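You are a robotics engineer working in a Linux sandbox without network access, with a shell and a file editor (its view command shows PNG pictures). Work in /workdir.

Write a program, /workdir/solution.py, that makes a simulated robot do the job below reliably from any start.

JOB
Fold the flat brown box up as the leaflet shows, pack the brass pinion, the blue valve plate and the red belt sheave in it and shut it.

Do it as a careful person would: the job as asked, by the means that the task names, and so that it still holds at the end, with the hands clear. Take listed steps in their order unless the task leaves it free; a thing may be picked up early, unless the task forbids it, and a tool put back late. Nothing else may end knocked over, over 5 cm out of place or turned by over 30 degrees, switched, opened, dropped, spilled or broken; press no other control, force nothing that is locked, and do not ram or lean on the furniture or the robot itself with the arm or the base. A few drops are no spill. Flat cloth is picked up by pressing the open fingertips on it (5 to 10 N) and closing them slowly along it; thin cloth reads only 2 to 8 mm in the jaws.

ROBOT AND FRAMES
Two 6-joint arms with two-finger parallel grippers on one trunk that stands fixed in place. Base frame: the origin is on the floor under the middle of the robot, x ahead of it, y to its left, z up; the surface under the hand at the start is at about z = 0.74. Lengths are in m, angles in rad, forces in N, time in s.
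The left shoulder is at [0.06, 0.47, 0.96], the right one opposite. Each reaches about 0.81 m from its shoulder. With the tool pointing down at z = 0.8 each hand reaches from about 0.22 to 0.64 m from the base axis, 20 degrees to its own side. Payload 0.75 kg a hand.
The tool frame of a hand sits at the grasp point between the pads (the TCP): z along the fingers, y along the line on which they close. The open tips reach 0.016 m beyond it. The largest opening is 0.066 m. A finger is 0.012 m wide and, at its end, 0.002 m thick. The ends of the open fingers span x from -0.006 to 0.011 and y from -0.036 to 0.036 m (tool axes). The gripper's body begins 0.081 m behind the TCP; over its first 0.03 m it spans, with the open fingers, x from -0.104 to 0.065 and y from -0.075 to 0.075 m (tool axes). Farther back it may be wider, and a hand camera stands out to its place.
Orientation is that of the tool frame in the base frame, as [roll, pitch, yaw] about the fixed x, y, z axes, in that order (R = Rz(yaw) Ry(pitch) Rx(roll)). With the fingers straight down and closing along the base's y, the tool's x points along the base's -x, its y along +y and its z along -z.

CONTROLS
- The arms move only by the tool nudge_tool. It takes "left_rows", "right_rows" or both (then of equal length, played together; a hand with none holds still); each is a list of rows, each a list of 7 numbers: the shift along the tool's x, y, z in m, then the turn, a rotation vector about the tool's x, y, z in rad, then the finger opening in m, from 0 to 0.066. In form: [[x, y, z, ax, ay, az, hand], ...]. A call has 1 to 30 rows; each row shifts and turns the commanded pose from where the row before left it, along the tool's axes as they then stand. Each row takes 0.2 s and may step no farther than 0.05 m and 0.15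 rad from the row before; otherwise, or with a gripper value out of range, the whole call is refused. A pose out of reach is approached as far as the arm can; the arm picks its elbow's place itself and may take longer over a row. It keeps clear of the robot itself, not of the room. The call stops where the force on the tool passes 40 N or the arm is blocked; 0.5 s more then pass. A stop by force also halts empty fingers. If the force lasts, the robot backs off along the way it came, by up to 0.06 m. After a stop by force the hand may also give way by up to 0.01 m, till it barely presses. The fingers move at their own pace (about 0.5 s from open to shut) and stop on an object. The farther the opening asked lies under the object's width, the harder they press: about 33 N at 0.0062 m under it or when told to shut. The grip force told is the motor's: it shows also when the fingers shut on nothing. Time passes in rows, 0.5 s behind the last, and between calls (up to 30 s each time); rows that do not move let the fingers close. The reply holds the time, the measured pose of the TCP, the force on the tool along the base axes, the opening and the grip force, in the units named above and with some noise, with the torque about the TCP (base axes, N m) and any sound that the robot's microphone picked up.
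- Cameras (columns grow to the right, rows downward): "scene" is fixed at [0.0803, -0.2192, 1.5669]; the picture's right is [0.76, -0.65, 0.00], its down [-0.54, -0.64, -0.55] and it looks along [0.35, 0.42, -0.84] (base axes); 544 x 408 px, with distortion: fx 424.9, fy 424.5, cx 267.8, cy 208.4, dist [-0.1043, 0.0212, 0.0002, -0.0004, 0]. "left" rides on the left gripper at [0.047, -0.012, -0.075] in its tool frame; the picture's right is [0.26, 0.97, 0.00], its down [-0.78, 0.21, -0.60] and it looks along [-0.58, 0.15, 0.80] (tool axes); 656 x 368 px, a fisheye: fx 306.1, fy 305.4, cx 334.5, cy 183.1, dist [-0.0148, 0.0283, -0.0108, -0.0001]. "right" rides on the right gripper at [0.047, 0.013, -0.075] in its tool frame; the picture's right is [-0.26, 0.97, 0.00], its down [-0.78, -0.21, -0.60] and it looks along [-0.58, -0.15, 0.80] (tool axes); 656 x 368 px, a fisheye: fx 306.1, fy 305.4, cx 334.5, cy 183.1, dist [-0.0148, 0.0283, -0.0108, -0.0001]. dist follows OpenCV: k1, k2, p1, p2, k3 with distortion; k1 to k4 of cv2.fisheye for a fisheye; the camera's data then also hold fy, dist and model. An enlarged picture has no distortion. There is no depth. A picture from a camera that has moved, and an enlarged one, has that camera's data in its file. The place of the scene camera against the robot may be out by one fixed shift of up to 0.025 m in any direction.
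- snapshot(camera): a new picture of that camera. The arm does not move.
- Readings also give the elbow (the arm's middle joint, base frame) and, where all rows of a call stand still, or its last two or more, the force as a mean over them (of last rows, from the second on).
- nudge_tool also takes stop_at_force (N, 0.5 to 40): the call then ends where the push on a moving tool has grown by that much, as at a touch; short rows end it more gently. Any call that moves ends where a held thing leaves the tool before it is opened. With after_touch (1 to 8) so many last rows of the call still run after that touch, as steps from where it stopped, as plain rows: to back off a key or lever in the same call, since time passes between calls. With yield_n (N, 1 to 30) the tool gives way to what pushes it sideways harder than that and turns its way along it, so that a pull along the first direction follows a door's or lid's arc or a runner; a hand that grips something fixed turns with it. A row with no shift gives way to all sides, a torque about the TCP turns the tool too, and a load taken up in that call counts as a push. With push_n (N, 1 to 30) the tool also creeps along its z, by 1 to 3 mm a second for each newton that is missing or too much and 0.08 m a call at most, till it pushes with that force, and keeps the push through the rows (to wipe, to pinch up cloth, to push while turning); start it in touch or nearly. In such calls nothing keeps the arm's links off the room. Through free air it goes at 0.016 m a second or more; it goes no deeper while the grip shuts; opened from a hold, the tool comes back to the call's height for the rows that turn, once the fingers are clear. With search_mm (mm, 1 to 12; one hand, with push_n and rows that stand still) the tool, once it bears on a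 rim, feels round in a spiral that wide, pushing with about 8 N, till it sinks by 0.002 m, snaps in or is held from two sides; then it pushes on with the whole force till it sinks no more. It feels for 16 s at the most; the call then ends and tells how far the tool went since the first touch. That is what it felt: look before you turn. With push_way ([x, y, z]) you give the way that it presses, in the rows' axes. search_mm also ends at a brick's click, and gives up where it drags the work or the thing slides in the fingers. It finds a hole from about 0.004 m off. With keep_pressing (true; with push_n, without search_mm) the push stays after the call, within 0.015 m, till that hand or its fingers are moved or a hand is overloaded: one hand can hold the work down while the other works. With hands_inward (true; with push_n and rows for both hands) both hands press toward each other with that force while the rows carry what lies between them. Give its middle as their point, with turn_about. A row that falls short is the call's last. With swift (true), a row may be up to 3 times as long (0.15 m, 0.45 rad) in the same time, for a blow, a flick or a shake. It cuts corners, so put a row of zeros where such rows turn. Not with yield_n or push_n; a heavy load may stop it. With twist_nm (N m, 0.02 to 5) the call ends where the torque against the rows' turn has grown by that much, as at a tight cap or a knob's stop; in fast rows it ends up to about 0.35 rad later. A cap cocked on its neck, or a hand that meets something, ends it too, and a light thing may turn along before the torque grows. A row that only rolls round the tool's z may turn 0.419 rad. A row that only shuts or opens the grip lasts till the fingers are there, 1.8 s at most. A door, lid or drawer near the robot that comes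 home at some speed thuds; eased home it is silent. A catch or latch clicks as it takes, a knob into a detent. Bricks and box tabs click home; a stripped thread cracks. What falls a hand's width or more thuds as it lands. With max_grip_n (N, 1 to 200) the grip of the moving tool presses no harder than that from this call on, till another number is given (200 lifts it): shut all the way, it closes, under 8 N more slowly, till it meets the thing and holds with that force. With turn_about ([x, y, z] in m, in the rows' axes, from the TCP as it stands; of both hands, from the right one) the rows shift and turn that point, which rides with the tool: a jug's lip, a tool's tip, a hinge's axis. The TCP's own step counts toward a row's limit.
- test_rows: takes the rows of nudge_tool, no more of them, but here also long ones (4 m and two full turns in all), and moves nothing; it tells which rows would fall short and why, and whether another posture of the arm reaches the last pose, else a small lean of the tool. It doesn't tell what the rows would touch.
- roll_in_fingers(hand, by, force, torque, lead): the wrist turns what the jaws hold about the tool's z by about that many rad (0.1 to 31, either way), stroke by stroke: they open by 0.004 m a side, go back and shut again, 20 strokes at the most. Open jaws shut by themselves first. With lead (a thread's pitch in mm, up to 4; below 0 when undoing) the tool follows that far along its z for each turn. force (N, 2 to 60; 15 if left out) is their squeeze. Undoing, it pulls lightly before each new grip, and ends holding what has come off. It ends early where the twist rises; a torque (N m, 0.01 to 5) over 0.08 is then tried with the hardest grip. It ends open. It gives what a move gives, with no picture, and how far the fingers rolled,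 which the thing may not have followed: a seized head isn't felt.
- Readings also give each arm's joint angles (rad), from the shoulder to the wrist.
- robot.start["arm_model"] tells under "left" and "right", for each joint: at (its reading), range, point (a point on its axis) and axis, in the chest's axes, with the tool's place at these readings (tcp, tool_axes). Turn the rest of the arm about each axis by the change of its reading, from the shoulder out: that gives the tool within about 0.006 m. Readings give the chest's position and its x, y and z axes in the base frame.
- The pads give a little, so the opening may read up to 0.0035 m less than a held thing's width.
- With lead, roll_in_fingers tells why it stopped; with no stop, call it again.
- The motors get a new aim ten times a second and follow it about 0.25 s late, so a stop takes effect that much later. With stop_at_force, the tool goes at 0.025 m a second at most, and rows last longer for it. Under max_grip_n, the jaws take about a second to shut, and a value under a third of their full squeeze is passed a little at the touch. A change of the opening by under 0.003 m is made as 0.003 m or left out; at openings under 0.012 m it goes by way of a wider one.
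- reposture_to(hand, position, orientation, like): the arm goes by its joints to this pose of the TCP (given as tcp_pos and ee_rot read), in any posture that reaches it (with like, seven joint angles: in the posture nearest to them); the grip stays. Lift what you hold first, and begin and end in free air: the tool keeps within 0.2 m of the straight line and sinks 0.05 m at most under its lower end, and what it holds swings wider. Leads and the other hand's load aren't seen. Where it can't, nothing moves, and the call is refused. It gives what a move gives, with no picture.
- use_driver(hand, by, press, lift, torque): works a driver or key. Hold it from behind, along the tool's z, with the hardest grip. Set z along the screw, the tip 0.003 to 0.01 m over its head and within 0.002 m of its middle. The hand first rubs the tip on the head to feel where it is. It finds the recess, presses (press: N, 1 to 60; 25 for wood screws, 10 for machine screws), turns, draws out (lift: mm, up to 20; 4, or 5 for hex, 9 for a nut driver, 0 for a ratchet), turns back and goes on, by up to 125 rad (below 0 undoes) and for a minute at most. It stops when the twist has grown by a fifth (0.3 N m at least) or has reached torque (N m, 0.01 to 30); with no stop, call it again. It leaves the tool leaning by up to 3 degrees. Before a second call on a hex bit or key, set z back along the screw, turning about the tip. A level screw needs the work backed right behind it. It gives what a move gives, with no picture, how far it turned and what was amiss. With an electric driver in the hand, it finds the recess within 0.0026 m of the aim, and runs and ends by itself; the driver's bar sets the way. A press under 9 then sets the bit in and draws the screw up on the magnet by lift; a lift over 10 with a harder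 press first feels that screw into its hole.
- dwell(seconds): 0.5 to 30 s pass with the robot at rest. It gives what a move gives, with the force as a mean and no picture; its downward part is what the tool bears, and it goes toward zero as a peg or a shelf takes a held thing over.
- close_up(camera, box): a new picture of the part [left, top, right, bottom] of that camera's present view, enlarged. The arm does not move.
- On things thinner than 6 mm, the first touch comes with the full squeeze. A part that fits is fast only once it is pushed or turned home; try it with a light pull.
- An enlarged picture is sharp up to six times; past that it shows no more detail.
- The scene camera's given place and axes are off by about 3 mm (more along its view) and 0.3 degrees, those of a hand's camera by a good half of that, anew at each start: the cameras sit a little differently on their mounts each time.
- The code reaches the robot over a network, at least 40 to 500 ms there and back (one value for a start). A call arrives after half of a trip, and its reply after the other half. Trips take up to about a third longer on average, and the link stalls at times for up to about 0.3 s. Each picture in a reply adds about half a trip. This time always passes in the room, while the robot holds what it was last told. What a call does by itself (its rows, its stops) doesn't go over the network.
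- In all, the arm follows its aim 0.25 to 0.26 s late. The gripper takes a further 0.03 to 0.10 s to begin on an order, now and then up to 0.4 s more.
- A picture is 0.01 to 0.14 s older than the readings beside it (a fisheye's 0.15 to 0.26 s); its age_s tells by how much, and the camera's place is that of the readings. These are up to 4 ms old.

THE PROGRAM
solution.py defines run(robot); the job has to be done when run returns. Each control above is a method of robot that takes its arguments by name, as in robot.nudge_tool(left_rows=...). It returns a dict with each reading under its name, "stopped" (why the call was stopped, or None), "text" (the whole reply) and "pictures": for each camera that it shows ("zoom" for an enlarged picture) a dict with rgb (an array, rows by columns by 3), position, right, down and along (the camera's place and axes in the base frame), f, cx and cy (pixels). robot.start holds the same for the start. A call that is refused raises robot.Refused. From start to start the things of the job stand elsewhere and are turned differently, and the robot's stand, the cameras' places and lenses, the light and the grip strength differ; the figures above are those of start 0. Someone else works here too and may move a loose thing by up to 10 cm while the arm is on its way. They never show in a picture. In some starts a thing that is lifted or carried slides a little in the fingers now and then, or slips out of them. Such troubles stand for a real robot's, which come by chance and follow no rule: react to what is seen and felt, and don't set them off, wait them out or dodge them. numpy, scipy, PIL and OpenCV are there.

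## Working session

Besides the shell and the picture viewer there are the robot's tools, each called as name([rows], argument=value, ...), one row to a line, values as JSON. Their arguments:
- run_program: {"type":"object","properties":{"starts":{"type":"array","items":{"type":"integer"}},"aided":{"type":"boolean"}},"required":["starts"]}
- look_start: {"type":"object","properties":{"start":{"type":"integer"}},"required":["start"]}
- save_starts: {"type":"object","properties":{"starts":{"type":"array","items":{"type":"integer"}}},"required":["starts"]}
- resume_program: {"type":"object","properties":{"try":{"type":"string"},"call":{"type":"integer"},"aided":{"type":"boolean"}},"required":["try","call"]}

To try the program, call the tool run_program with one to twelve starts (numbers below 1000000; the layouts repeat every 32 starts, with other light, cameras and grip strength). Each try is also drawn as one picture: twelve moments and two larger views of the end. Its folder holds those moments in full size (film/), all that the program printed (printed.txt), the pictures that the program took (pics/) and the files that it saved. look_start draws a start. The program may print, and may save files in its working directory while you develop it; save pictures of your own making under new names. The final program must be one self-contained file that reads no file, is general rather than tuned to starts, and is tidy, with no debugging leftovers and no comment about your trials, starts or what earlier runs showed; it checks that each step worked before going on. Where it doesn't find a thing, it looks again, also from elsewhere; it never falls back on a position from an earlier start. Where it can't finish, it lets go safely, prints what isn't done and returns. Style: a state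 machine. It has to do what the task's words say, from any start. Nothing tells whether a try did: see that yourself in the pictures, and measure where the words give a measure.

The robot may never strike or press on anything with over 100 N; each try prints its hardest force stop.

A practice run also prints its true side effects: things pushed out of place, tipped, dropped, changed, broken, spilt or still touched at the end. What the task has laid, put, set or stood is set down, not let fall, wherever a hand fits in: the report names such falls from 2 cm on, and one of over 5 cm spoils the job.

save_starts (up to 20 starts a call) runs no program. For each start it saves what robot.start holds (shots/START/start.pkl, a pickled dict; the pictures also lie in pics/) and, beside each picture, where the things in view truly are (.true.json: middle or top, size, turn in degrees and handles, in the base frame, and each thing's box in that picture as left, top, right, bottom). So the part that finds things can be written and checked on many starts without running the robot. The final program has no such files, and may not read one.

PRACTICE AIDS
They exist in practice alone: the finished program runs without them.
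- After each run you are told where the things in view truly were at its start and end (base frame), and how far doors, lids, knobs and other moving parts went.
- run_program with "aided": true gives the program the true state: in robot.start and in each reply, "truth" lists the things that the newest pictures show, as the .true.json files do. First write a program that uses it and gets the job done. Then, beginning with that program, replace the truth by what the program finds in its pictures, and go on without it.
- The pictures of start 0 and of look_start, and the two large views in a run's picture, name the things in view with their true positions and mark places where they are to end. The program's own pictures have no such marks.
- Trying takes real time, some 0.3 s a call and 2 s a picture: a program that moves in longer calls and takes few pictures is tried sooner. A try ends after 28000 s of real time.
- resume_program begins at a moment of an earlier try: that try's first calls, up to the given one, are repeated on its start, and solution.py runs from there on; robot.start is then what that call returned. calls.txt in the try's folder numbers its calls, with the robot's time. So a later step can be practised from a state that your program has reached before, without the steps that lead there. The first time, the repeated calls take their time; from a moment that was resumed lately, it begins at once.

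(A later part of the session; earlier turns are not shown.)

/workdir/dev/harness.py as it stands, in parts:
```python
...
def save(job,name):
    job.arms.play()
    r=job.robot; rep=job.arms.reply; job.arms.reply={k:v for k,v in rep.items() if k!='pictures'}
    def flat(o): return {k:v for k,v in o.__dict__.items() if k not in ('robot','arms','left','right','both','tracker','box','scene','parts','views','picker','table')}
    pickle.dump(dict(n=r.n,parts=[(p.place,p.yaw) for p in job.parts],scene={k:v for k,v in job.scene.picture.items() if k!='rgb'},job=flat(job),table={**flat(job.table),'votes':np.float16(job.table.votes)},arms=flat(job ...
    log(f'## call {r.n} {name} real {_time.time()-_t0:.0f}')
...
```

View /tmp/end.png

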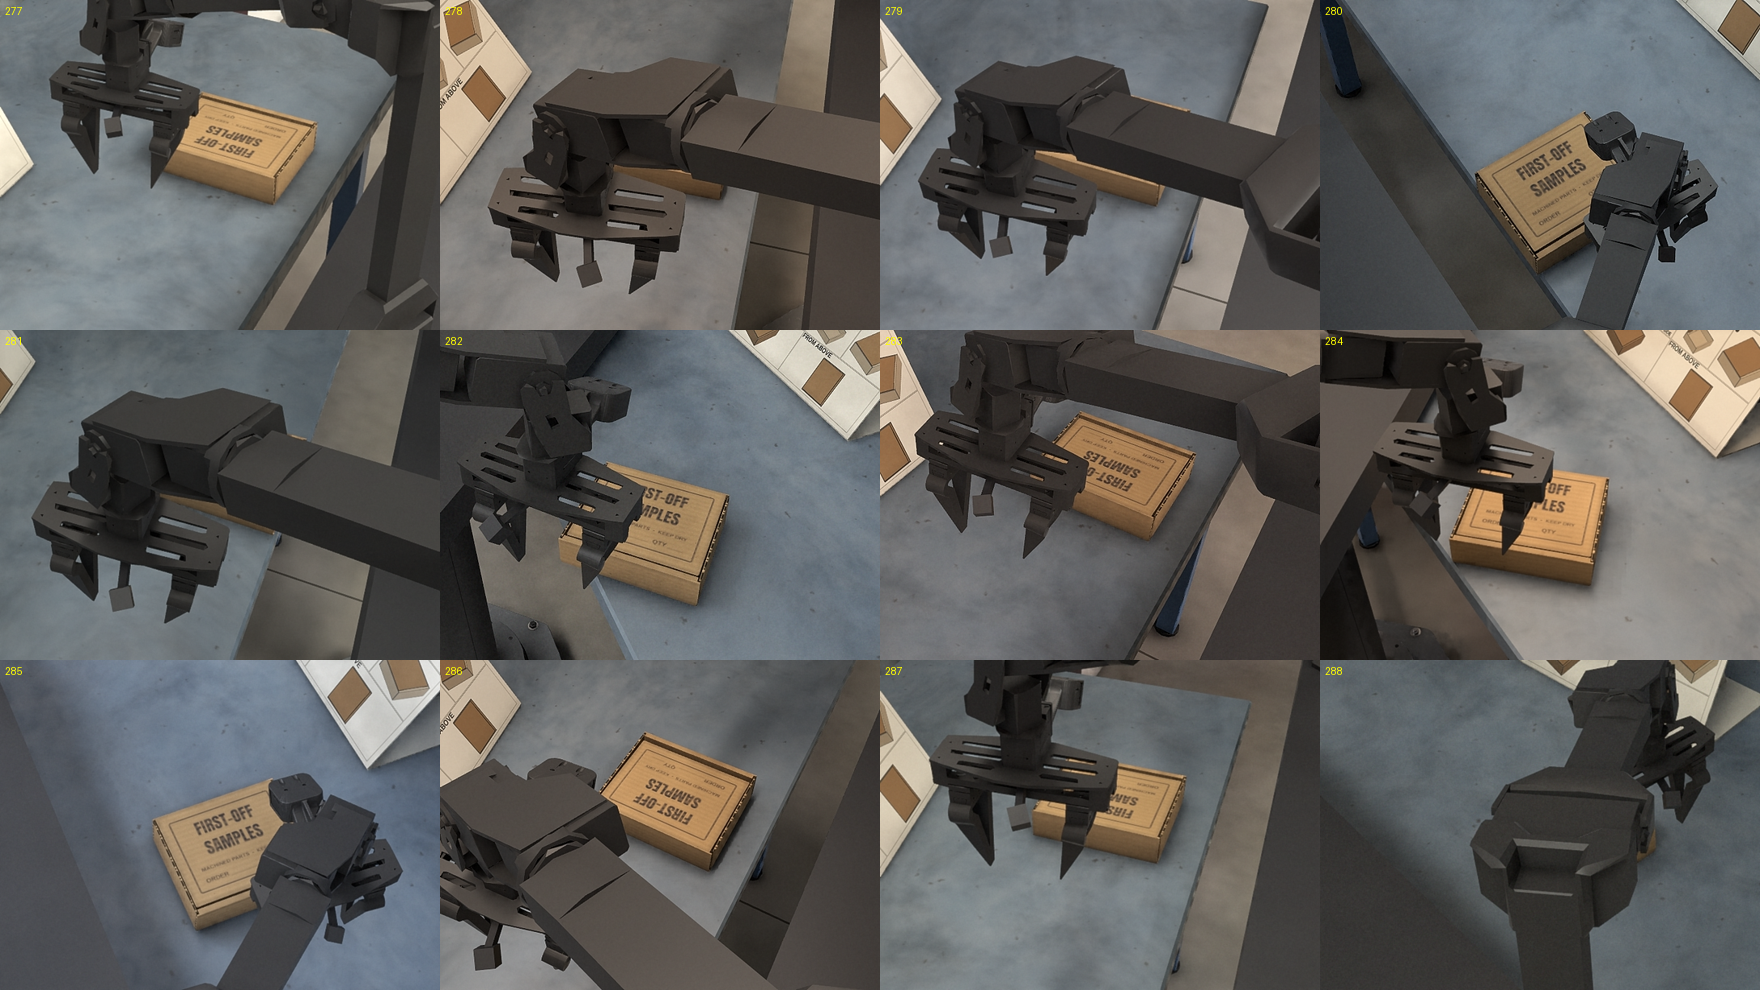

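```bash
cd /workdir && python3 - <<'E'
import glob, json, numpy as np, cv2
from PIL import Image, ImageDraw
W,H=440,247
M=Image.new('RGB',(4*W,4*H))
for i,s in enumerate(range(277,289)):
    z=sorted(f for f in glob.glob(f'/workdir/runs/152_start{s}/pics/*.png') if 'left' in f or 'right' in f)
    best=None
    for f in z[-45:]:
        a=np.asarray(Image.open(f).convert('RGB')).astype(int); r,g,b=a.transpose(2,0,1)
        red=((r>1.9*g)&(r>90)).sum(); blue=((b>1.9*r)&(b>60)).sum()
        sc=min(red,blue)
        if best is None or sc>best[0]: best=sc,f
    im=Image.open(best[1]).convert('RGB').resize((W,H)); ImageDraw.Draw(im).text((5,5),f'{s} {best[1].split("/")[-1]} of {z[-1].split("/")[-1]}',fill=(255,255,0))
    M.paste(im,(i%4*W,i//4*H))
for i,s in enumerate((278,279,281,288)):
    f=sorted(glob.glob(f'/workdir/runs/152_start{s}/pics/*right*.png'))[-1]
    im=Image.open(f).convert('RGB').resize((W,H)); ImageDraw.Draw(im).text((5,5),f'{s} end',fill=(255,255,0))
    M.paste(im,(i*W,3*H))
M.save('/tmp/packed.png')
E
cmp solution.py dev/old/c18a/solution_final.py && echo same; head -62 solution.py | head -30; grep -n "truth\|pickle\|imwrite\|start [0-9]" solution.py
```

```text
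same
"""Folds the flat mailer box, packs three parts in it and shuts it."""
import re
from collections import Counter, namedtuple
from contextlib import suppress
from enum import Enum
from functools import partial

import cv2
import numpy as np
from scipy.ndimage import map_coordinates
from scipy.spatial.transform import Rotation

TABLE = 0.74
UP = np.array([0.0, 0.0, 1.0])


class Trouble(Exception):
    """A step did not work out."""


def unit(v):
    v = np.asarray(v, float)
    return v / np.maximum(np.linalg.norm(v, axis=-1, keepdims=True), 1e-12)


def rotation(vector):
    return Rotation.from_rotvec(vector).as_matrix()


def rotvec(matrix):
```

View /tmp/packed.png

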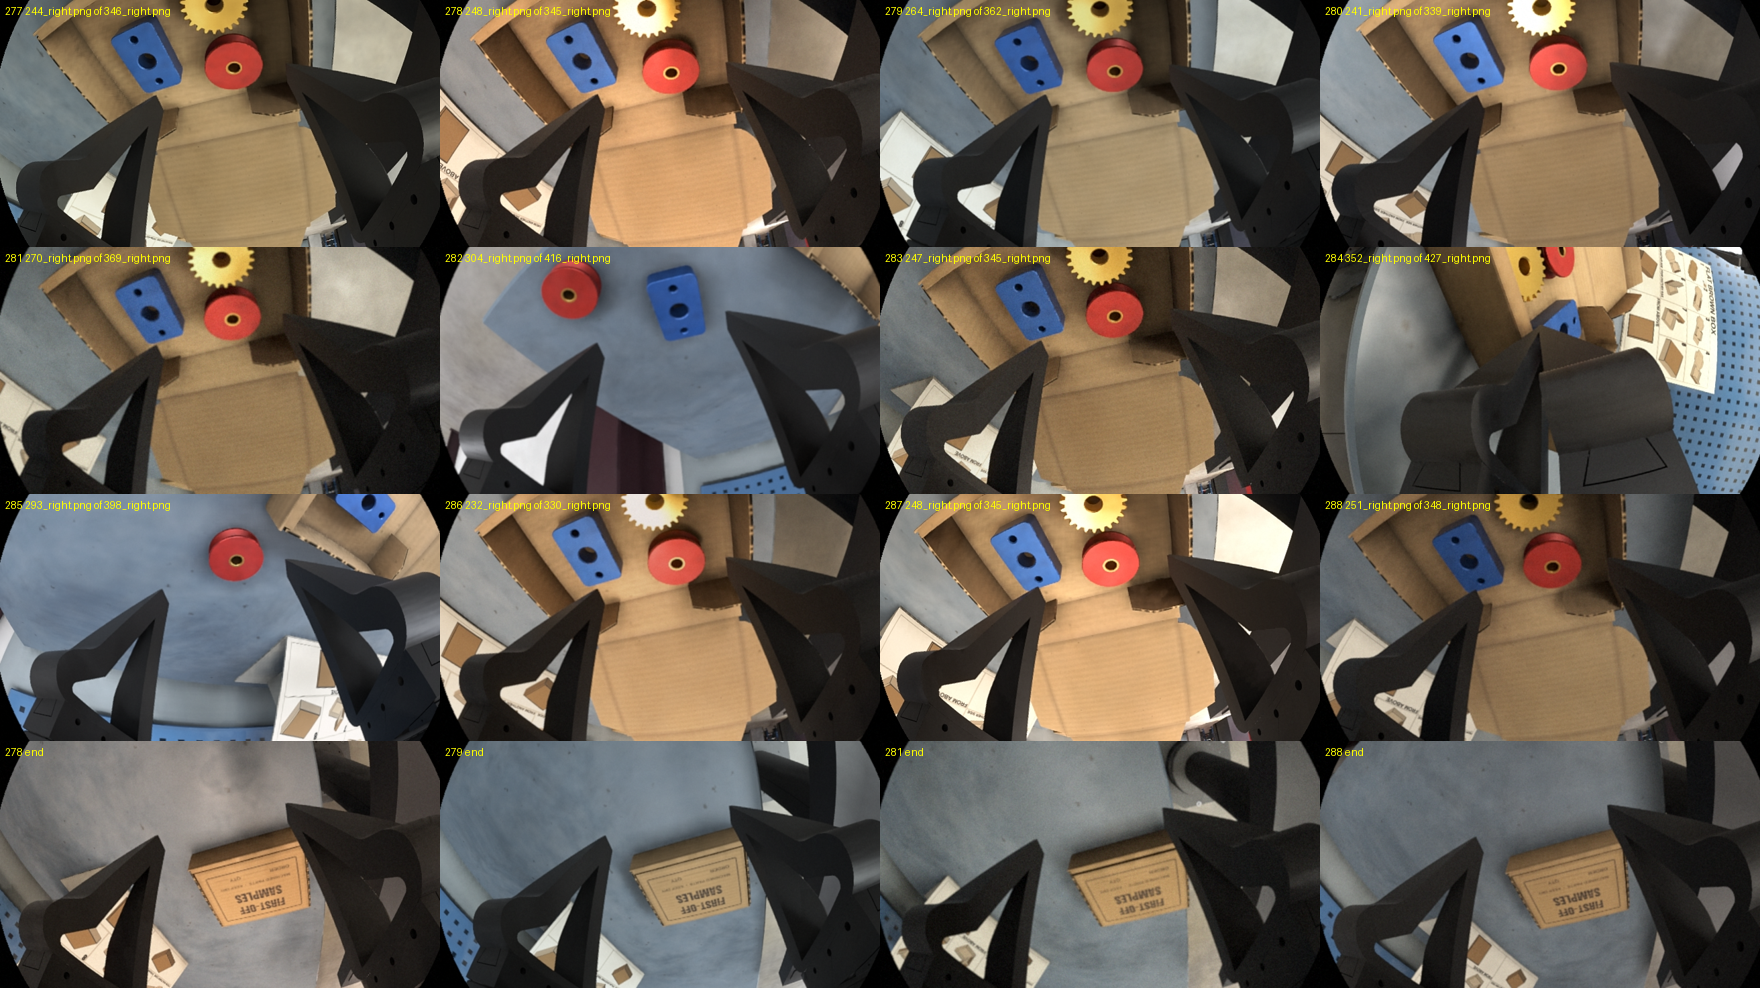

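```bash
cd /workdir && python3 - <<'E'
import glob
from PIL import Image, ImageDraw
W,H=330,185
M=Image.new('RGB',(5*W,2*H))
for j,(s,n) in enumerate(((282,318),(285,294))):
    z=[f for f in sorted(glob.glob(f'/workdir/runs/152_start{s}/pics/*right.png')) if int(f.split('/')[-1][:3])>=n][:5]
    for i,f in enumerate(z):
        im=Image.open(f).convert('RGB').resize((W,H)); ImageDraw.Draw(im).text((5,5),f'{s} {f.split("/")[-1]}',fill=(255,255,0)); M.paste(im,(i*W,j*H))
M.save('/tmp/m.png')
E
```

```text
(no output)
```

View /tmp/m.png

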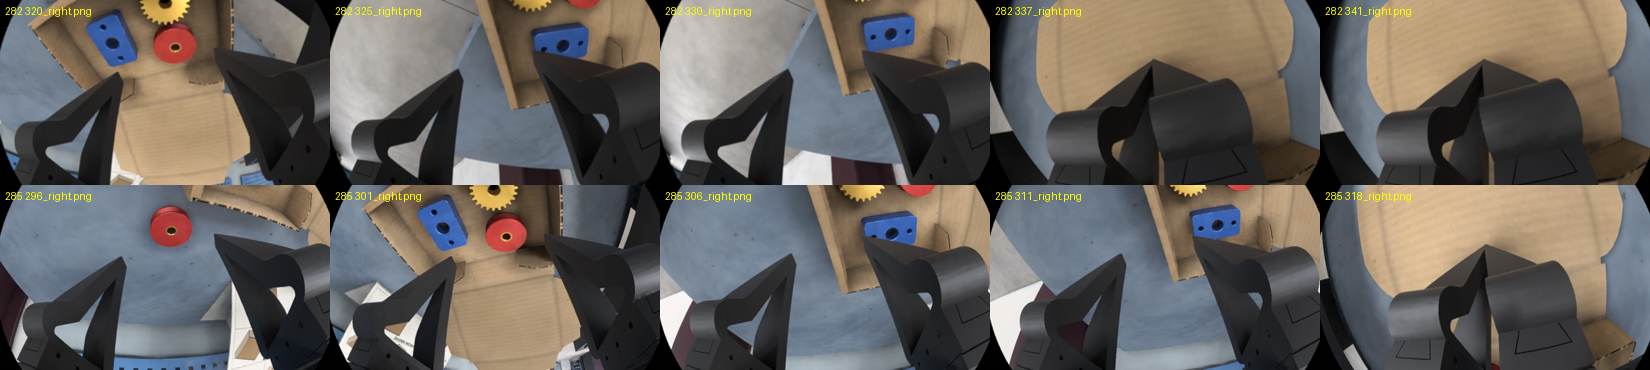

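run_program(starts=[289,290,291,292,293,294,295,296,297,298,299,300])

```text
start 289: the program ran to its end; ended at 643 s after 302 calls; force stops 0; side effects: none; picture: runs/153_start289/film.png
truly, at the start (base frame, m): flat brown box middle [0.405, 0.091, 0.741], turned 22.0 degrees; brass pinion middle [0.319, -0.123, 0.749], turned 133.0 degrees; flat brown box inside top [0.404, 0.093, 0.743], turned 22.0 degrees; blue valve plate middle [0.579, -0.147, 0.749], turned 159.0 degrees; red belt sheave middle [0.48, -0.099, 0.749], turned 8.0 degrees; flat brown box left side middle [0.299, 0.048, 0.741], turned to 0.0 degrees (shut 90.0, open 0.0); flat brown box left back ear middle [0.262, 0.139, 0.741], turned to 0.0 degrees (shut 90.0, open 0.0); flat brown box back wall middle [0.367, 0.183, 0.741], turned to -0.0 degrees (shut 90.0, open 0.0); flat brown box left front ear middle [0.338, -0.046, 0.741], turned to -0.0 degrees (shut 90.0, open 0.0); flat brown box front wall middle [0.443, 0.0, 0.741], turned to -0.0 degrees (shut 90.0, open 0.0); flat brown box left lid wing middle [0.233, 0.233, 0.741], turned to 0.0 degrees (shut 90.0, open 0.0); flat brown box lid middle [0.331, 0.27, 0.741], turned to -0.0 degrees (shut 90.0, open 0.0); flat brown box wall top middle [0.453, -0.024, 0.741], turned to -0.0 degrees (shut 90.0, open 0.0); flat brown box right side middle [0.51, 0.135, 0.741], turned to 0.0 degrees (shut 90.0, open 0.0); flat brown box right back ear middle [0.472, 0.226, 0.741], turned to 0.0 degrees (shut 90.0, open 0.0); flat brown box inner wall middle [0.462, -0.048, 0.741], turned to 0.0 degrees (shut 90.0, open 0.0)
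truly, at the end (base frame, m): flat brown box middle [0.394, -0.008, 0.741], turned 0.0 degrees; flat brown box wall top middle [0.394, -0.081, 0.787], turned to 88.2 degrees (shut 90.0, open 0.0); flat brown box front wall middle [0.394, -0.084, 0.764], turned to 89.3 degrees (shut 90.0, open 0.0); flat brown box inner wall middle [0.394, -0.077, 0.765], turned to 90.9 degrees (shut 90.0, open 0.0); flat brown box left front ear middle [0.332, -0.081, 0.764], turned to 89.6 degrees (shut 90.0, open 0.0); flat brown box lid middle [0.394, -0.001, 0.783], turned to 95.2 degrees (shut 90.0, open 0.0); flat brown box left side middle [0.303, -0.008, 0.764], turned to 90.1 degrees (shut 90.0, open 0.0); flat brown box left lid wing middle [0.309, -0.003, 0.766], turned to 95.2 degrees (shut 90.0, open 0.0); flat brown box right side middle [0.485, -0.007, 0.764], turned to 91.2 degrees (shut 90.0, open 0.0); flat brown box back wall middle [0.394, 0.07, 0.764], turned to 87.4 degrees (shut 90.0, open 0.0); leaflet middle [0.769, 0.285, 0.873], turned -100.0 degrees
truly, parts that move: flat brown box left side turns from 90 (shut) to 0 (open) degrees: 0 at the start, 0 to 148 on the way, 90.1 at the end; flat brown box left back ear turns from 90 (shut) to 0 (open) degrees: 0 at the start, -33.6 to 131.8 on the way, 89.6 at the end; flat brown box back wall turns from 90 (shut) to 0 (open) degrees: -0 at the start, -0.4 to 90.6 on the way, 87.4 at the end; flat brown box left front ear turns from 90 (shut) to 0 (open) degrees: -0 at the start, -33.6 to 142.2 on the way, 89.6 at the end; flat brown box front wall turns from 90 (shut) to 0 (open) degrees: -0 at the start, -0 to 90.7 on the way, 89.3 at the end; flat brown box left lid wing turns from 90 (shut) to 0 (open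) degrees: 0 at the start, 0 to 166.6 on the way, 95.2 at the end; flat brown box lid turns from 90 (shut) to 0 (open) degrees: -0 at the start, -0.1 to 95.2 on the way, 95.2 at the end; flat brown box wall top turns from 90 (shut) to 0 (open) degrees: -0 at the start, -0.1 to 97.8 on the way, 88.2 at the end
The box is folded, packed and shut.

start 290: the program ran to its end; ended at 624 s after 290 calls; force stops 0; side effects: none; picture: runs/153_start290/film.png
truly, at the start (base frame, m): flat brown box middle [0.41, 0.209, 0.741], turned 17.0 degrees; brass pinion middle [0.513, -0.178, 0.749], turned -158.0 degrees; flat brown box inside top [0.409, 0.21, 0.743], turned 17.0 degrees; blue valve plate middle [0.365, -0.1, 0.749], turned 62.0 degrees; red belt sheave middle [0.365, -0.229, 0.749], turned 7.0 degrees; flat brown box left front ear middle [0.33, 0.078, 0.741], turned to -0.0 degrees (shut 90.0, open 0.0); flat brown box left side middle [0.3, 0.175, 0.741], turned to 0.0 degrees (shut 90.0, open 0.0); flat brown box front wall middle [0.438, 0.114, 0.741], turned to -0.0 degrees (shut 90.0, open 0.0); flat brown box wall top middle [0.446, 0.089, 0.741], turned to -0.0 degrees (shut 90.0, open 0.0); flat brown box inner wall middle [0.453, 0.064, 0.741], turned to 0.0 degrees (shut 90.0, open 0.0); flat brown box left back ear middle [0.272, 0.27, 0.741], turned to 0.0 degrees (shut 90.0, open 0.0); flat brown box back wall middle [0.381, 0.303, 0.741], turned to -0.0 degrees (shut 90.0, open 0.0); flat brown box right front ear middle [0.548, 0.144, 0.741], turned to -0.0 degrees (shut 90.0, open 0.0); flat brown box right side middle [0.519, 0.242, 0.741], turned to 0.0 degrees (shut 90.0, open 0.0); flat brown box left lid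 wing middle [0.253, 0.366, 0.741], turned to 0.0 degrees (shut 90.0, open 0.0); flat brown box right back ear middle [0.49, 0.336, 0.741], turned to 0.0 degrees (shut 90.0, open 0.0)
truly, at the end (base frame, m): flat brown box middle [0.394, -0.014, 0.741], turned 0.0 degrees; flat brown box wall top middle [0.394, -0.088, 0.787], turned to 90.5 degrees (shut 90.0, open 0.0); flat brown box front wall middle [0.394, -0.091, 0.764], turned to 89.3 degrees (shut 90.0, open 0.0); flat brown box inner wall middle [0.394, -0.084, 0.764], turned to 88.6 degrees (shut 90.0, open 0.0); flat brown box lid flap middle [0.394, -0.08, 0.765], turned to 85.7 degrees (shut 90.0, open 0.0); flat brown box lid middle [0.394, -0.007, 0.785], turned to 93.9 degrees (shut 90.0, open 0.0); flat brown box left lid wing middle [0.309, -0.009, 0.768], turned to 94.0 degrees (shut 90.0, open 0.0); flat brown box left side middle [0.303, -0.014, 0.764], turned to 89.7 degrees (shut 90.0, open 0.0); flat brown box right side middle [0.486, -0.015, 0.764], turned to 89.7 degrees (shut 90.0, open 0.0); flat brown box back wall middle [0.395, 0.063, 0.764], turned to 87.3 degrees (shut 90.0, open 0.0); flat brown box left back ear middle [0.328, 0.06, 0.764], turned to 89.4 degrees (shut 90.0, open 0.0)
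truly, parts that move: flat brown box left front ear turns from 90 (shut) to 0 (open) degrees: -0 at the start, -37.6 to 133.3 on the way, 89.6 at the end; flat brown box left side turns from 90 (shut) to 0 (open) degrees: 0 at the start, 0 to 149.3 on the way, 89.7 at the end; flat brown box front wall turns from 90 (shut) to 0 (open) degrees: -0 at the start, -0 to 90.8 on the way, 89.3 at the end; flat brown box wall top turns from 90 (shut) to 0 (open) degrees: -0 at the start, -0.1 to 97.7 on the way, 90.5 at the end; flat brown box inner wall turns from 90 (shut) to 0 (open) degrees: 0 at the start, -0.4 to 108.8 on the way, 88.6 at the end; flat brown box left back ear turns from 90 (shut) to 0 (open) degrees: 0 at the start, -37.5 to 138.7 on the way, 89.4 at the end; flat brown box back wall turns from 90 (shut) to 0 (open) degrees: -0 at the start, -0 to 90.6 on the way, 87.3 at the end; flat brown box right front ear turns from 90 (shut) to 0 (open) degrees: -0 at the start, -31.4 to 141.7 on the way, 89.6 at the end
The box is folded, packed and shut.

start 291: the program ran to its end; ended at 624 s after 309 calls; force stops 0; side effects: none; picture: runs/153_start291/film.png
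truly, at the start (base frame, m): flat brown box middle [0.469, 0.159, 0.741], turned 10.0 degrees; brass pinion middle [0.262, -0.136, 0.749], turned -81.0 degrees; flat brown box inside top [0.469, 0.161, 0.743], turned 10.0 degrees; blue valve plate middle [0.344, -0.115, 0.749], turned -79.0 degrees; red belt sheave middle [0.568, -0.132, 0.749], turned -56.0 degrees; flat brown box left side middle [0.357, 0.138, 0.741], turned to 0.0 degrees (shut 90.0, open 0.0); flat brown box left back ear middle [0.339, 0.235, 0.741], turned to 0.0 degrees (shut 90.0, open 0.0); flat brown box back wall middle [0.451, 0.257, 0.741], turned to -0.0 degrees (shut 90.0, open 0.0); flat brown box left front ear middle [0.375, 0.038, 0.741], turned to -0.0 degrees (shut 90.0, open 0.0); flat brown box inner wall middle [0.496, 0.011, 0.741], turned to 0.0 degrees (shut 90.0, open 0.0); flat brown box left lid wing middle [0.331, 0.333, 0.741], turned to 0.0 degrees (shut 90.0, open 0.0); flat brown box front wall middle [0.487, 0.061, 0.741], turned to -0.0 degrees (shut 90.0, open 0.0); flat brown box wall top middle [0.492, 0.036, 0.741], turned to -0.0 degrees (shut 90.0, open 0.0); flat brown box lid middle [0.434, 0.349, 0.741], turned to 0.0 degrees (shut 90.0, open 0.0); flat brown box right side middle [0.581, 0.18, 0.741], turned to 0.0 degrees (shut 90.0, open 0.0); flat brown box right back ear middle [0.563, 0.277, 0.741], turned to 0.0 degrees (shut 90.0, open 0.0)
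truly, at the end (base frame, m): flat brown box middle [0.404, -0.015, 0.741], turned -1.0 degrees; flat brown box inside top [0.404, -0.014, 0.743], turned -1.0 degrees; flat brown box wall top middle [0.403, -0.089, 0.787], turned to 89.7 degrees (shut 90.0, open 0.0); flat brown box front wall middle [0.403, -0.092, 0.764], turned to 89.3 degrees (shut 90.0, open 0.0); flat brown box inner wall middle [0.403, -0.085, 0.764], turned to 89.4 degrees (shut 90.0, open 0.0); flat brown box lid flap middle [0.404, -0.081, 0.766], turned to 86.0 degrees (shut 90.0, open 0.0); flat brown box lid middle [0.404, -0.008, 0.785], turned to 93.6 degrees (shut 90.0, open 0.0); flat brown box left lid wing middle [0.319, -0.01, 0.768], turned to 93.9 degrees (shut 90.0, open 0.0); flat brown box left side middle [0.313, -0.014, 0.764], turned to 89.3 degrees (shut 90.0, open 0.0); flat brown box right lid wing middle [0.49, -0.012, 0.768], turned to 95.5 degrees (shut 90.0, open 0.0); flat brown box right side middle [0.496, -0.017, 0.764], turned to 89.3 degrees (shut 90.0, open 0.0); flat brown box back wall middle [0.405, 0.062, 0.764], turned to 87.3 degrees (shut 90.0, open 0.0)
truly, parts that move: flat brown box left side turns from 90 (shut) to 0 (open) degrees: 0 at the start, 0 to 147.6 on the way, 89.3 at the end; flat brown box left back ear turns from 90 (shut) to 0 (open) degrees: 0 at the start, -31.6 to 138.8 on the way, 89.4 at the end; flat brown box back wall turns from 90 (shut) to 0 (open) degrees: -0 at the start, -0.2 to 90.6 on the way, 87.3 at the end; flat brown box left front ear turns from 90 (shut) to 0 (open) degrees: -0 at the start, -31.6 to 132.3 on the way, 89.6 at the end; flat brown box inner wall turns from 90 (shut) to 0 (open) degrees: 0 at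 the start, 0 to 99.9 on the way, 89.4 at the end; flat brown box left lid wing turns from 90 (shut) to 0 (open) degrees: 0 at the start, 0 to 165 on the way, 93.9 at the end; flat brown box front wall turns from 90 (shut) to 0 (open) degrees: -0 at the start, -0 to 90.8 on the way, 89.3 at the end; flat brown box wall top turns from 90 (shut) to 0 (open) degrees: -0 at the start, -0.1 to 97 on the way, 89.7 at the end
The box is folded, packed and shut.

start 292: the program ran to its end; ended at 655 s after 283 calls; force stops 0; side effects: none; picture: runs/153_start292/film.png
truly, at the start (base frame, m): flat brown box middle [0.392, 0.004, 0.741], turned -28.0 degrees; brass pinion middle [0.326, -0.302, 0.749], turned 19.0 degrees; flat brown box inside top [0.393, 0.006, 0.743], turned -28.0 degrees; blue valve plate middle [0.509, -0.22, 0.749], turned -106.0 degrees; red belt sheave middle [0.583, -0.29, 0.749], turned -176.0 degrees; flat brown box left side middle [0.292, 0.058, 0.741], turned to 0.0 degrees (shut 90.0, open 0.0); flat brown box front wall middle [0.345, -0.083, 0.741], turned to -0.0 degrees (shut 90.0, open 0.0); flat brown box wall top middle [0.333, -0.106, 0.741], turned to -0.0 degrees (shut 90.0, open 0.0); flat brown box left front ear middle [0.244, -0.031, 0.741], turned to -0.0 degrees (shut 90.0, open 0.0); flat brown box back wall middle [0.44, 0.091, 0.741], turned to -0.0 degrees (shut 90.0, open 0.0); flat brown box inner wall middle [0.321, -0.128, 0.741], turned to 0.0 degrees (shut 90.0, open 0.0); flat brown box left back ear middle [0.339, 0.145, 0.741], turned to 0.0 degrees (shut 90.0, open 0.0); flat brown box right side middle [0.493, -0.05, 0.741], turned to 0.0 degrees (shut 90.0, open 0.0); flat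 brown box right front ear middle [0.444, -0.14, 0.741], turned to -0.0 degrees (shut 90.0, open 0.0); flat brown box right back ear middle [0.54, 0.036, 0.741], turned to 0.0 degrees (shut 90.0, open 0.0); flat brown box lid middle [0.485, 0.174, 0.741], turned to 0.0 degrees (shut 90.0, open 0.0)
truly, at the end (base frame, m): flat brown box wall top middle [0.39, -0.084, 0.786], turned to 90.9 degrees (shut 90.0, open 0.0); flat brown box front wall middle [0.39, -0.087, 0.764], turned to 89.3 degrees (shut 90.0, open 0.0); flat brown box inner wall middle [0.39, -0.08, 0.764], turned to 88.2 degrees (shut 90.0, open 0.0); flat brown box lid flap middle [0.39, -0.075, 0.765], turned to 85.5 degrees (shut 90.0, open 0.0); flat brown box lid middle [0.389, -0.003, 0.785], turned to 94.1 degrees (shut 90.0, open 0.0); flat brown box left lid wing middle [0.303, -0.006, 0.768], turned to 92.8 degrees (shut 90.0, open 0.0); flat brown box left side middle [0.298, -0.011, 0.764], turned to 89.4 degrees (shut 90.0, open 0.0); flat brown box right side middle [0.481, -0.009, 0.764], turned to 90.4 degrees (shut 90.0, open 0.0); flat brown box back wall middle [0.389, 0.068, 0.764], turned to 87.3 degrees (shut 90.0, open 0.0)
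truly, parts that move: flat brown box left side turns from 90 (shut) to 0 (open) degrees: 0 at the start, 0 to 149.1 on the way, 89.4 at the end; flat brown box front wall turns from 90 (shut) to 0 (open) degrees: -0 at the start, -0 to 90.8 on the way, 89.3 at the end; flat brown box wall top turns from 90 (shut) to 0 (open) degrees: -0 at the start, -0.1 to 98 on the way, 90.9 at the end; flat brown box left front ear turns from 90 (shut) to 0 (open) degrees: -0 at the start, -38.3 to 132.7 on the way, 89.5 at the end; flat brown box back wall turns from 90 (shut) to 0 (open) degrees: -0 at the start, -0.1 to 90.6 on the way, 87.3 at the end; flat brown box inner wall turns from 90 (shut) to 0 (open) degrees: 0 at the start, 0 to 99.8 on the way, 88.2 at the end; flat brown box left back ear turns from 90 (shut) to 0 (open) degrees: 0 at the start, -38.2 to 131.7 on the way, 89.4 at the end; flat brown box right side turns from 90 (shut) to 0 (open) degrees: 0 at the start, 0 to 152.9 on the way, 90.4 at the end
Carrying the brass pinion: a move was cut short: stopped in row 5 (right hand): the held thing left the tool; the commanded pose is now the measured one
The box is folded, packed and shut.

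start 293: the program ran to its end; ended at 643 s after 314 calls; force stops 0; side effects: none; picture: runs/153_start293/film.png
truly, at the start (base frame, m): flat brown box middle [0.503, 0.198, 0.741], turned 3.0 degrees; brass pinion middle [0.339, -0.046, 0.749], turned -150.0 degrees; flat brown box inside top [0.503, 0.2, 0.743], turned 3.0 degrees; blue valve plate middle [0.48, -0.083, 0.749], turned -146.0 degrees; red belt sheave middle [0.397, -0.179, 0.749], turned -103.0 degrees; flat brown box left front ear middle [0.394, 0.091, 0.741], turned to -0.0 degrees (shut 90.0, open 0.0); flat brown box left side middle [0.389, 0.193, 0.741], turned to 0.0 degrees (shut 90.0, open 0.0); flat brown box inner wall middle [0.51, 0.048, 0.741], turned to 0.0 degrees (shut 90.0, open 0.0); flat brown box wall top middle [0.509, 0.073, 0.741], turned to -0.0 degrees (shut 90.0, open 0.0); flat brown box left back ear middle [0.384, 0.292, 0.741], turned to 0.0 degrees (shut 90.0, open 0.0); flat brown box front wall middle [0.507, 0.099, 0.741], turned to -0.0 degrees (shut 90.0, open 0.0); flat brown box back wall middle [0.498, 0.298, 0.741], turned to -0.0 degrees (shut 90.0, open 0.0); flat brown box left lid wing middle [0.389, 0.389, 0.741], turned to 0.0 degrees (shut 90.0, open 0.0); flat brown box right front ear middle [0.621, 0.102, 0.741], turned to -0.0 degrees (shut 90.0, open 0.0); flat brown box lid middle [0.494, 0.392, 0.741], turned to 0.0 degrees (shut 90.0, open 0.0); flat brown box right side middle [0.617, 0.204, 0.741], turned to 0.0 degrees (shut 90.0, open 0.0)
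truly, at the end (base frame, m): flat brown box wall top middle [0.396, -0.089, 0.786], turned to 94.4 degrees (shut 90.0, open 0.0); flat brown box front wall middle [0.396, -0.092, 0.764], turned to 89.4 degrees (shut 90.0, open 0.0); flat brown box inner wall middle [0.396, -0.085, 0.764], turned to 84.7 degrees (shut 90.0, open 0.0); flat brown box lid flap middle [0.396, -0.081, 0.766], turned to 86.0 degrees (shut 90.0, open 0.0); flat brown box lid middle [0.397, -0.008, 0.785], turned to 93.6 degrees (shut 90.0, open 0.0); flat brown box left lid wing middle [0.312, -0.009, 0.768], turned to 95.2 degrees (shut 90.0, open 0.0); flat brown box left side middle [0.306, -0.014, 0.764], turned to 90.2 degrees (shut 90.0, open 0.0); flat brown box right side middle [0.488, -0.017, 0.764], turned to 91.6 degrees (shut 90.0, open 0.0); flat brown box back wall middle [0.399, 0.062, 0.764], turned to 87.3 degrees (shut 90.0, open 0.0); flat brown box left back ear middle [0.333, 0.059, 0.764], turned to 89.4 degrees (shut 90.0, open 0.0); leaflet middle [0.746, 0.208, 0.873], turned -85.0 degrees
truly, parts that move: flat brown box left front ear turns from 90 (shut) to 0 (open) degrees: -0 at the start, -47.4 to 141.8 on the way, 89.6 at the end; flat brown box left side turns from 90 (shut) to 0 (open) degrees: 0 at the start, 0 to 151.5 on the way, 90.2 at the end; flat brown box inner wall turns from 90 (shut) to 0 (open) degrees: 0 at the start, -0.7 to 100 on the way, 84.7 at the end; flat brown box wall top turns from 90 (shut) to 0 (open) degrees: -0 at the start, -0.1 to 97.5 on the way, 94.4 at the end; flat brown box left back ear turns from 90 (shut) to 0 (open) degrees: 0 at the start, -47.3 to 140.7 on the way, 89.4 at the end; flat brown box front wall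 turns from 90 (shut) to 0 (open) degrees: -0 at the start, -0 to 90.7 on the way, 89.4 at the end; flat brown box back wall turns from 90 (shut) to 0 (open) degrees: -0 at the start, -0.1 to 90.6 on the way, 87.3 at the end; flat brown box left lid wing turns from 90 (shut) to 0 (open) degrees: 0 at the start, 0 to 165.1 on the way, 95.2 at the end
The box is folded, packed and shut.

start 294: the program ran to its end; ended at 668 s after 320 calls; force stops 0; side effects: none; picture: runs/153_start294/film.png
truly, at the start (base frame, m): flat brown box middle [0.382, 0.317, 0.741], turned 2.0 degrees; brass pinion middle [0.418, 0.002, 0.749], turned 59.0 degrees; flat brown box inside top [0.382, 0.319, 0.743], turned 2.0 degrees; blue valve plate middle [0.515, 0.026, 0.749], turned 59.0 degrees; red belt sheave middle [0.465, -0.183, 0.749], turned -172.0 degrees; flat brown box front wall middle [0.386, 0.218, 0.741], turned to -0.0 degrees (shut 90.0, open 0.0); flat brown box wall top middle [0.387, 0.192, 0.741], turned to -0.0 degrees (shut 90.0, open 0.0); flat brown box left front ear middle [0.272, 0.212, 0.741], turned to -0.0 degrees (shut 90.0, open 0.0); flat brown box inner wall middle [0.388, 0.167, 0.741], turned to 0.0 degrees (shut 90.0, open 0.0); flat brown box left side middle [0.268, 0.313, 0.741], turned to 0.0 degrees (shut 90.0, open 0.0); flat brown box right front ear middle [0.5, 0.22, 0.741], turned to -0.0 degrees (shut 90.0, open 0.0); flat brown box right side middle [0.497, 0.321, 0.741], turned to 0.0 degrees (shut 90.0, open 0.0); flat brown box back wall middle [0.379, 0.417, 0.741], turned to -0.0 degrees (shut 90.0, open 0.0); flat brown box left back ear middle [0.265, 0.412, 0.741], turned to 0.0 degrees (shut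 90.0, open 0.0); flat brown box right back ear middle [0.493, 0.42, 0.741], turned to 0.0 degrees (shut 90.0, open 0.0); flat brown box lid middle [0.376, 0.511, 0.741], turned to 0.0 degrees (shut 90.0, open 0.0)
truly, at the end (base frame, m): flat brown box middle [0.396, -0.014, 0.741], turned -1.0 degrees; flat brown box wall top middle [0.395, -0.087, 0.787], turned to 89.8 degrees (shut 90.0, open 0.0); flat brown box front wall middle [0.395, -0.091, 0.764], turned to 89.3 degrees (shut 90.0, open 0.0); flat brown box inner wall middle [0.395, -0.084, 0.764], turned to 89.3 degrees (shut 90.0, open 0.0); flat brown box lid flap middle [0.395, -0.079, 0.766], turned to 85.9 degrees (shut 90.0, open 0.0); flat brown box lid middle [0.396, -0.007, 0.785], turned to 93.7 degrees (shut 90.0, open 0.0); flat brown box left lid wing middle [0.311, -0.008, 0.768], turned to 94.7 degrees (shut 90.0, open 0.0); flat brown box left side middle [0.305, -0.012, 0.764], turned to 89.8 degrees (shut 90.0, open 0.0); flat brown box right side middle [0.487, -0.015, 0.764], turned to 91.6 degrees (shut 90.0, open 0.0); flat brown box back wall middle [0.397, 0.064, 0.764], turned to 87.3 degrees (shut 90.0, open 0.0); leaflet middle [0.757, 0.265, 0.873], turned -78.0 degrees
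truly, parts that move: flat brown box front wall turns from 90 (shut) to 0 (open) degrees: -0 at the start, -0 to 90.8 on the way, 89.3 at the end; flat brown box wall top turns from 90 (shut) to 0 (open) degrees: -0 at the start, -0.1 to 96.7 on the way, 89.8 at the end; flat brown box left front ear turns from 90 (shut) to 0 (open) degrees: -0 at the start, -44.1 to 141.4 on the way, 89.6 at the end; flat brown box inner wall turns from 90 (shut) to 0 (open) degrees: 0 at the start, -0.2 to 99.7 on the way, 89.3 at the end; flat brown box left side turns from 90 (shut) to 0 (open) degrees: 0 at the start, 0 to 150.8 on the way, 89.8 at the end; flat brown box right front ear turns from 90 (shut) to 0 (open) degrees: -0 at the start, -37.8 to 135.8 on the way, 89.6 at the end; flat brown box right side turns from 90 (shut) to 0 (open) degrees: 0 at the start, 0 to 149.4 on the way, 91.6 at the end; flat brown box back wall turns from 90 (shut) to 0 (open) degrees: -0 at the start, -0.1 to 90.6 on the way, 87.3 at the end
The box is folded, packed and shut.

start 295: the program ran to its end; ended at 645 s after 313 calls; force stops 0; side effects: none; picture: runs/153_start295/film.png
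truly, at the start (base frame, m): flat brown box middle [0.348, 0.102, 0.741], turned 3.0 degrees; brass pinion middle [0.541, -0.043, 0.749], turned 1.0 degrees; flat brown box inside top [0.348, 0.104, 0.743], turned 3.0 degrees; blue valve plate middle [0.525, -0.208, 0.749], turned -43.0 degrees; red belt sheave middle [0.427, -0.156, 0.749], turned -140.0 degrees; flat brown box back wall middle [0.342, 0.202, 0.741], turned to -0.0 degrees (shut 90.0, open 0.0); flat brown box left back ear middle [0.229, 0.194, 0.741], turned to 0.0 degrees (shut 90.0, open 0.0); flat brown box left side middle [0.234, 0.096, 0.741], turned to 0.0 degrees (shut 90.0, open 0.0); flat brown box lid middle [0.337, 0.295, 0.741], turned to 0.0 degrees (shut 90.0, open 0.0); flat brown box right back ear middle [0.456, 0.207, 0.741], turned to 0.0 degrees (shut 90.0, open 0.0); flat brown box right side middle [0.462, 0.109, 0.741], turned to 0.0 degrees (shut 90.0, open 0.0); flat brown box front wall middle [0.354, 0.003, 0.741], turned to -0.0 degrees (shut 90.0, open 0.0); flat brown box left lid wing middle [0.233, 0.292, 0.741], turned to 0.0 degrees (shut 90.0, open 0.0); flat brown box left front ear middle [0.24, -0.006, 0.741], turned to -0.0 degrees (shut 90.0, open 0.0); flat brown box inner wall middle [0.357, -0.048, 0.741], turned to 0.0 degrees (shut 90.0, open 0.0); flat brown box wall top middle [0.355, -0.023, 0.741], turned to -0.0 degrees (shut 90.0, open 0.0)
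truly, at the end (base frame, m): flat brown box middle [0.396, -0.018, 0.741], turned -1.0 degrees; flat brown box wall top middle [0.395, -0.092, 0.787], turned to 88.3 degrees (shut 90.0, open 0.0); flat brown box front wall middle [0.395, -0.095, 0.764], turned to 89.3 degrees (shut 90.0, open 0.0); flat brown box inner wall middle [0.395, -0.088, 0.765], turned to 90.7 degrees (shut 90.0, open 0.0); flat brown box lid flap middle [0.395, -0.084, 0.767], turned to 86.2 degrees (shut 90.0, open 0.0); flat brown box lid middle [0.396, -0.011, 0.786], turned to 93.3 degrees (shut 90.0, open 0.0); flat brown box left lid wing middle [0.31, -0.013, 0.769], turned to 94.9 degrees (shut 90.0, open 0.0); flat brown box left side middle [0.304, -0.017, 0.764], turned to 89.3 degrees (shut 90.0, open 0.0); flat brown box right lid wing middle [0.483, -0.015, 0.769], turned to 90.3 degrees (shut 90.0, open 0.0); flat brown box right side middle [0.487, -0.02, 0.764], turned to 91.6 degrees (shut 90.0, open 0.0); flat brown box back wall middle [0.397, 0.059, 0.764], turned to 87.3 degrees (shut 90.0, open 0.0); leaflet middle [0.757, 0.152, 0.873], turned -85.0 degrees
truly, parts that move: flat brown box back wall turns from 90 (shut) to 0 (open) degrees: -0 at the start, -0 to 90.6 on the way, 87.3 at the end; flat brown box left back ear turns from 90 (shut) to 0 (open) degrees: 0 at the start, -33.2 to 140 on the way, 89.3 at the end; flat brown box left side turns from 90 (shut) to 0 (open) degrees: 0 at the start, 0 to 148 on the way, 89.3 at the end; flat brown box lid turns from 90 (shut) to 0 (open) degrees: 0 at the start, -0.1 to 93.3 on the way, 93.3 at the end; flat brown box right back ear turns from 90 (shut) to 0 (open) degrees: 0 at the start, -34.9 to 132.2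 on the way, 94.9 at the end; flat brown box right side turns from 90 (shut) to 0 (open) degrees: 0 at the start, 0 to 148.6 on the way, 91.6 at the end; flat brown box front wall turns from 90 (shut) to 0 (open) degrees: -0 at the start, -0 to 90.9 on the way, 89.3 at the end; flat brown box left lid wing turns from 90 (shut) to 0 (open) degrees: 0 at the start, 0 to 166.2 on the way, 94.9 at the end
Carrying the blue valve plate: a move was cut short: stopped in row 5 (right hand): the held thing left the tool; the commanded pose is now the measured one
The box is folded, packed and shut.

start 296: the program ran to its end; ended at 764 s after 315 calls; force stops 0; side effects: none; picture: runs/153_start296/film.png
truly, at the start (base frame, m): flat brown box middle [0.468, 0.15, 0.741], turned 29.0 degrees; brass pinion middle [0.416, -0.27, 0.749], turned 176.0 degrees; flat brown box inside top [0.467, 0.151, 0.743], turned 29.0 degrees; blue valve plate middle [0.653, -0.144, 0.749], turned 161.0 degrees; red belt sheave middle [0.4, -0.167, 0.749], turned -12.0 degrees; flat brown box left side middle [0.368, 0.094, 0.741], turned to 0.0 degrees (shut 90.0, open 0.0); flat brown box left back ear middle [0.32, 0.18, 0.741], turned to 0.0 degrees (shut 90.0, open 0.0); flat brown box left front ear middle [0.418, 0.005, 0.741], turned to -0.0 degrees (shut 90.0, open 0.0); flat brown box left lid wing middle [0.281, 0.27, 0.741], turned to 0.0 degrees (shut 90.0, open 0.0); flat brown box back wall middle [0.419, 0.236, 0.741], turned to -0.0 degrees (shut 90.0, open 0.0); flat brown box front wall middle [0.517, 0.063, 0.741], turned to -0.0 degrees (shut 90.0, open 0.0); flat brown box inner wall middle [0.542, 0.018, 0.741], turned to 0.0 degrees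 (shut 90.0, open 0.0); flat brown box wall top middle [0.529, 0.041, 0.741], turned to -0.0 degrees (shut 90.0, open 0.0); flat brown box lid middle [0.373, 0.318, 0.741], turned to 0.0 degrees (shut 90.0, open 0.0)
truly, at the end (base frame, m): flat brown box middle [0.392, -0.016, 0.741], turned 0.0 degrees; flat brown box inside top [0.392, -0.014, 0.743], turned 0.0 degrees; flat brown box wall top middle [0.391, -0.09, 0.787], turned to 89.5 degrees (shut 90.0, open 0.0); flat brown box front wall middle [0.391, -0.093, 0.764], turned to 89.3 degrees (shut 90.0, open 0.0); flat brown box inner wall middle [0.391, -0.086, 0.764], turned to 89.6 degrees (shut 90.0, open 0.0); flat brown box lid flap middle [0.392, -0.081, 0.766], turned to 86.0 degrees (shut 90.0, open 0.0); flat brown box lid middle [0.392, -0.009, 0.785], turned to 93.6 degrees (shut 90.0, open 0.0); flat brown box left lid wing middle [0.307, -0.011, 0.768], turned to 96.1 degrees (shut 90.0, open 0.0); flat brown box left side middle [0.3, -0.015, 0.764], turned to 89.3 degrees (shut 90.0, open 0.0); flat brown box right lid wing middle [0.477, -0.012, 0.768], turned to 97.3 degrees (shut 90.0, open 0.0); flat brown box right side middle [0.483, -0.017, 0.764], turned to 91.4 degrees (shut 90.0, open 0.0); flat brown box back wall middle [0.392, 0.062, 0.764], turned to 87.3 degrees (shut 90.0, open 0.0); leaflet middle [0.742, 0.134, 0.873], turned -95.0 degrees
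truly, parts that move: flat brown box left side turns from 90 (shut) to 0 (open) degrees: 0 at the start, 0 to 148.1 on the way, 89.3 at the end; flat brown box left back ear turns from 90 (shut) to 0 (open) degrees: 0 at the start, -33.8 to 133.1 on the way, 90.1 at the end; flat brown box left front ear turns from 90 (shut) to 0 (open) degrees: -0 at the start, -33.8 to 140.1 on the way, 89.6 at the end; flat brown box left lid wing turns from 90 (shut) to 0 (open) degrees: 0 at the start, 0 to 164.9 on the way, 96.1 at the end; flat brown box back wall turns from 90 (shut) to 0 (open) degrees: -0 at the start, -0.3 to 90.6 on the way, 87.3 at the end; flat brown box front wall turns from 90 (shut) to 0 (open) degrees: -0 at the start, -0 to 91 on the way, 89.3 at the end; flat brown box inner wall turns from 90 (shut) to 0 (open) degrees: 0 at the start, 0 to 100 on the way, 89.6 at the end; flat brown box wall top turns from 90 (shut) to 0 (open) degrees: -0 at the start, -0.1 to 96.6 on the way, 89.5 at the end
The box is folded, packed and shut.

start 297: the program ran to its end; ended at 694 s after 299 calls; force stops 0; side effects: none; picture: runs/153_start297/film.png
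truly, at the start (base frame, m): flat brown box middle [0.439, 0.175, 0.741], turned -11.0 degrees; brass pinion middle [0.44, -0.144, 0.749], turned -84.0 degrees; flat brown box inside top [0.439, 0.176, 0.743], turned -11.0 degrees; blue valve plate middle [0.35, -0.117, 0.749], turned 0.0 degrees; red belt sheave middle [0.468, -0.302, 0.749], turned 81.0 degrees; flat brown box inner wall middle [0.41, 0.027, 0.741], turned to 0.0 degrees (shut 90.0, open 0.0); flat brown box left side middle [0.327, 0.196, 0.741], turned to 0.0 degrees (shut 90.0, open 0.0); flat brown box left front ear middle [0.308, 0.096, 0.741], turned to -0.0 degrees (shut 90.0, open 0.0); flat brown box wall top middle [0.415, 0.052, 0.741], turned to -0.0 degrees (shut 90.0, open 0.0); flat brown box front wall middle [0.42, 0.077, 0.741], turned to -0.0 degrees (shut 90.0, open 0.0); flat brown box left back ear middle [0.346, 0.293, 0.741], turned to 0.0 degrees (shut 90.0, open 0.0); flat brown box back wall middle [0.458, 0.272, 0.741], turned to -0.0 degrees (shut 90.0, open 0.0); flat brown box right front ear middle [0.532, 0.053, 0.741], turned to -0.0 degrees (shut 90.0, open 0.0); flat brown box right side middle [0.551, 0.153, 0.741], turned to 0.0 degrees (shut 90.0, open 0.0); flat brown box left lid wing middle [0.374, 0.387, 0.741], turned to 0.0 degrees (shut 90.0, open 0.0); flat brown box lid middle [0.475, 0.364, 0.741], turned to 0.0 degrees (shut 90.0, open 0.0)
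truly, at the end (base frame, m): flat brown box middle [0.398, -0.016, 0.741], turned -1.0 degrees; flat brown box wall top middle [0.397, -0.089, 0.787], turned to 87.5 degrees (shut 90.0, open 0.0); flat brown box front wall middle [0.397, -0.092, 0.764], turned to 89.3 degrees (shut 90.0, open 0.0); flat brown box inner wall middle [0.397, -0.085, 0.765], turned to 91.6 degrees (shut 90.0, open 0.0); flat brown box lid flap middle [0.397, -0.081, 0.767], turned to 86.3 degrees (shut 90.0, open 0.0); flat brown box lid middle [0.398, -0.009, 0.786], turned to 93.3 degrees (shut 90.0, open 0.0); flat brown box left lid wing middle [0.313, -0.01, 0.769], turned to 95.0 degrees (shut 90.0, open 0.0); flat brown box left side middle [0.306, -0.014, 0.764], turned to 89.3 degrees (shut 90.0, open 0.0); flat brown box right side middle [0.489, -0.017, 0.764], turned to 91.6 degrees (shut 90.0, open 0.0); flat brown box back wall middle [0.399, 0.062, 0.764], turned to 87.3 degrees (shut 90.0, open 0.0); flat brown box left back ear middle [0.333, 0.059, 0.764], turned to 89.3 degrees (shut 90.0, open 0.0); leaflet middle [0.723, 0.22, 0.873], turned -90.0 degrees
truly, parts that move: flat brown box inner wall turns from 90 (shut) to 0 (open) degrees: 0 at the start, -0.4 to 107.1 on the way, 91.6 at the end; flat brown box left side turns from 90 (shut) to 0 (open) degrees: 0 at the start, 0 to 148.4 on the way, 89.3 at the end; flat brown box left front ear turns from 90 (shut) to 0 (open) degrees: -0 at the start, -35 to 139.1 on the way, 89.6 at the end; flat brown box wall top turns from 90 (shut) to 0 (open) degrees: -0 at the start, -0.1 to 97.8 on the way, 87.5 at the end; flat brown box front wall turns from 90 (shut) to 0 (open) degrees: -0 at the start, -0 to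 90.8 on the way, 89.3 at the end; flat brown box left back ear turns from 90 (shut) to 0 (open) degrees: 0 at the start, -35 to 131.6 on the way, 89.3 at the end; flat brown box back wall turns from 90 (shut) to 0 (open) degrees: -0 at the start, -0.1 to 90.6 on the way, 87.3 at the end; flat brown box right front ear turns from 90 (shut) to 0 (open) degrees: -0 at the start, -39.1 to 135.3 on the way, 89.6 at the end
The box is folded, packed and shut.

start 298: the program ran to its end; ended at 684 s after 308 calls; force stops 0; side effects: none; picture: runs/153_start298/film.png
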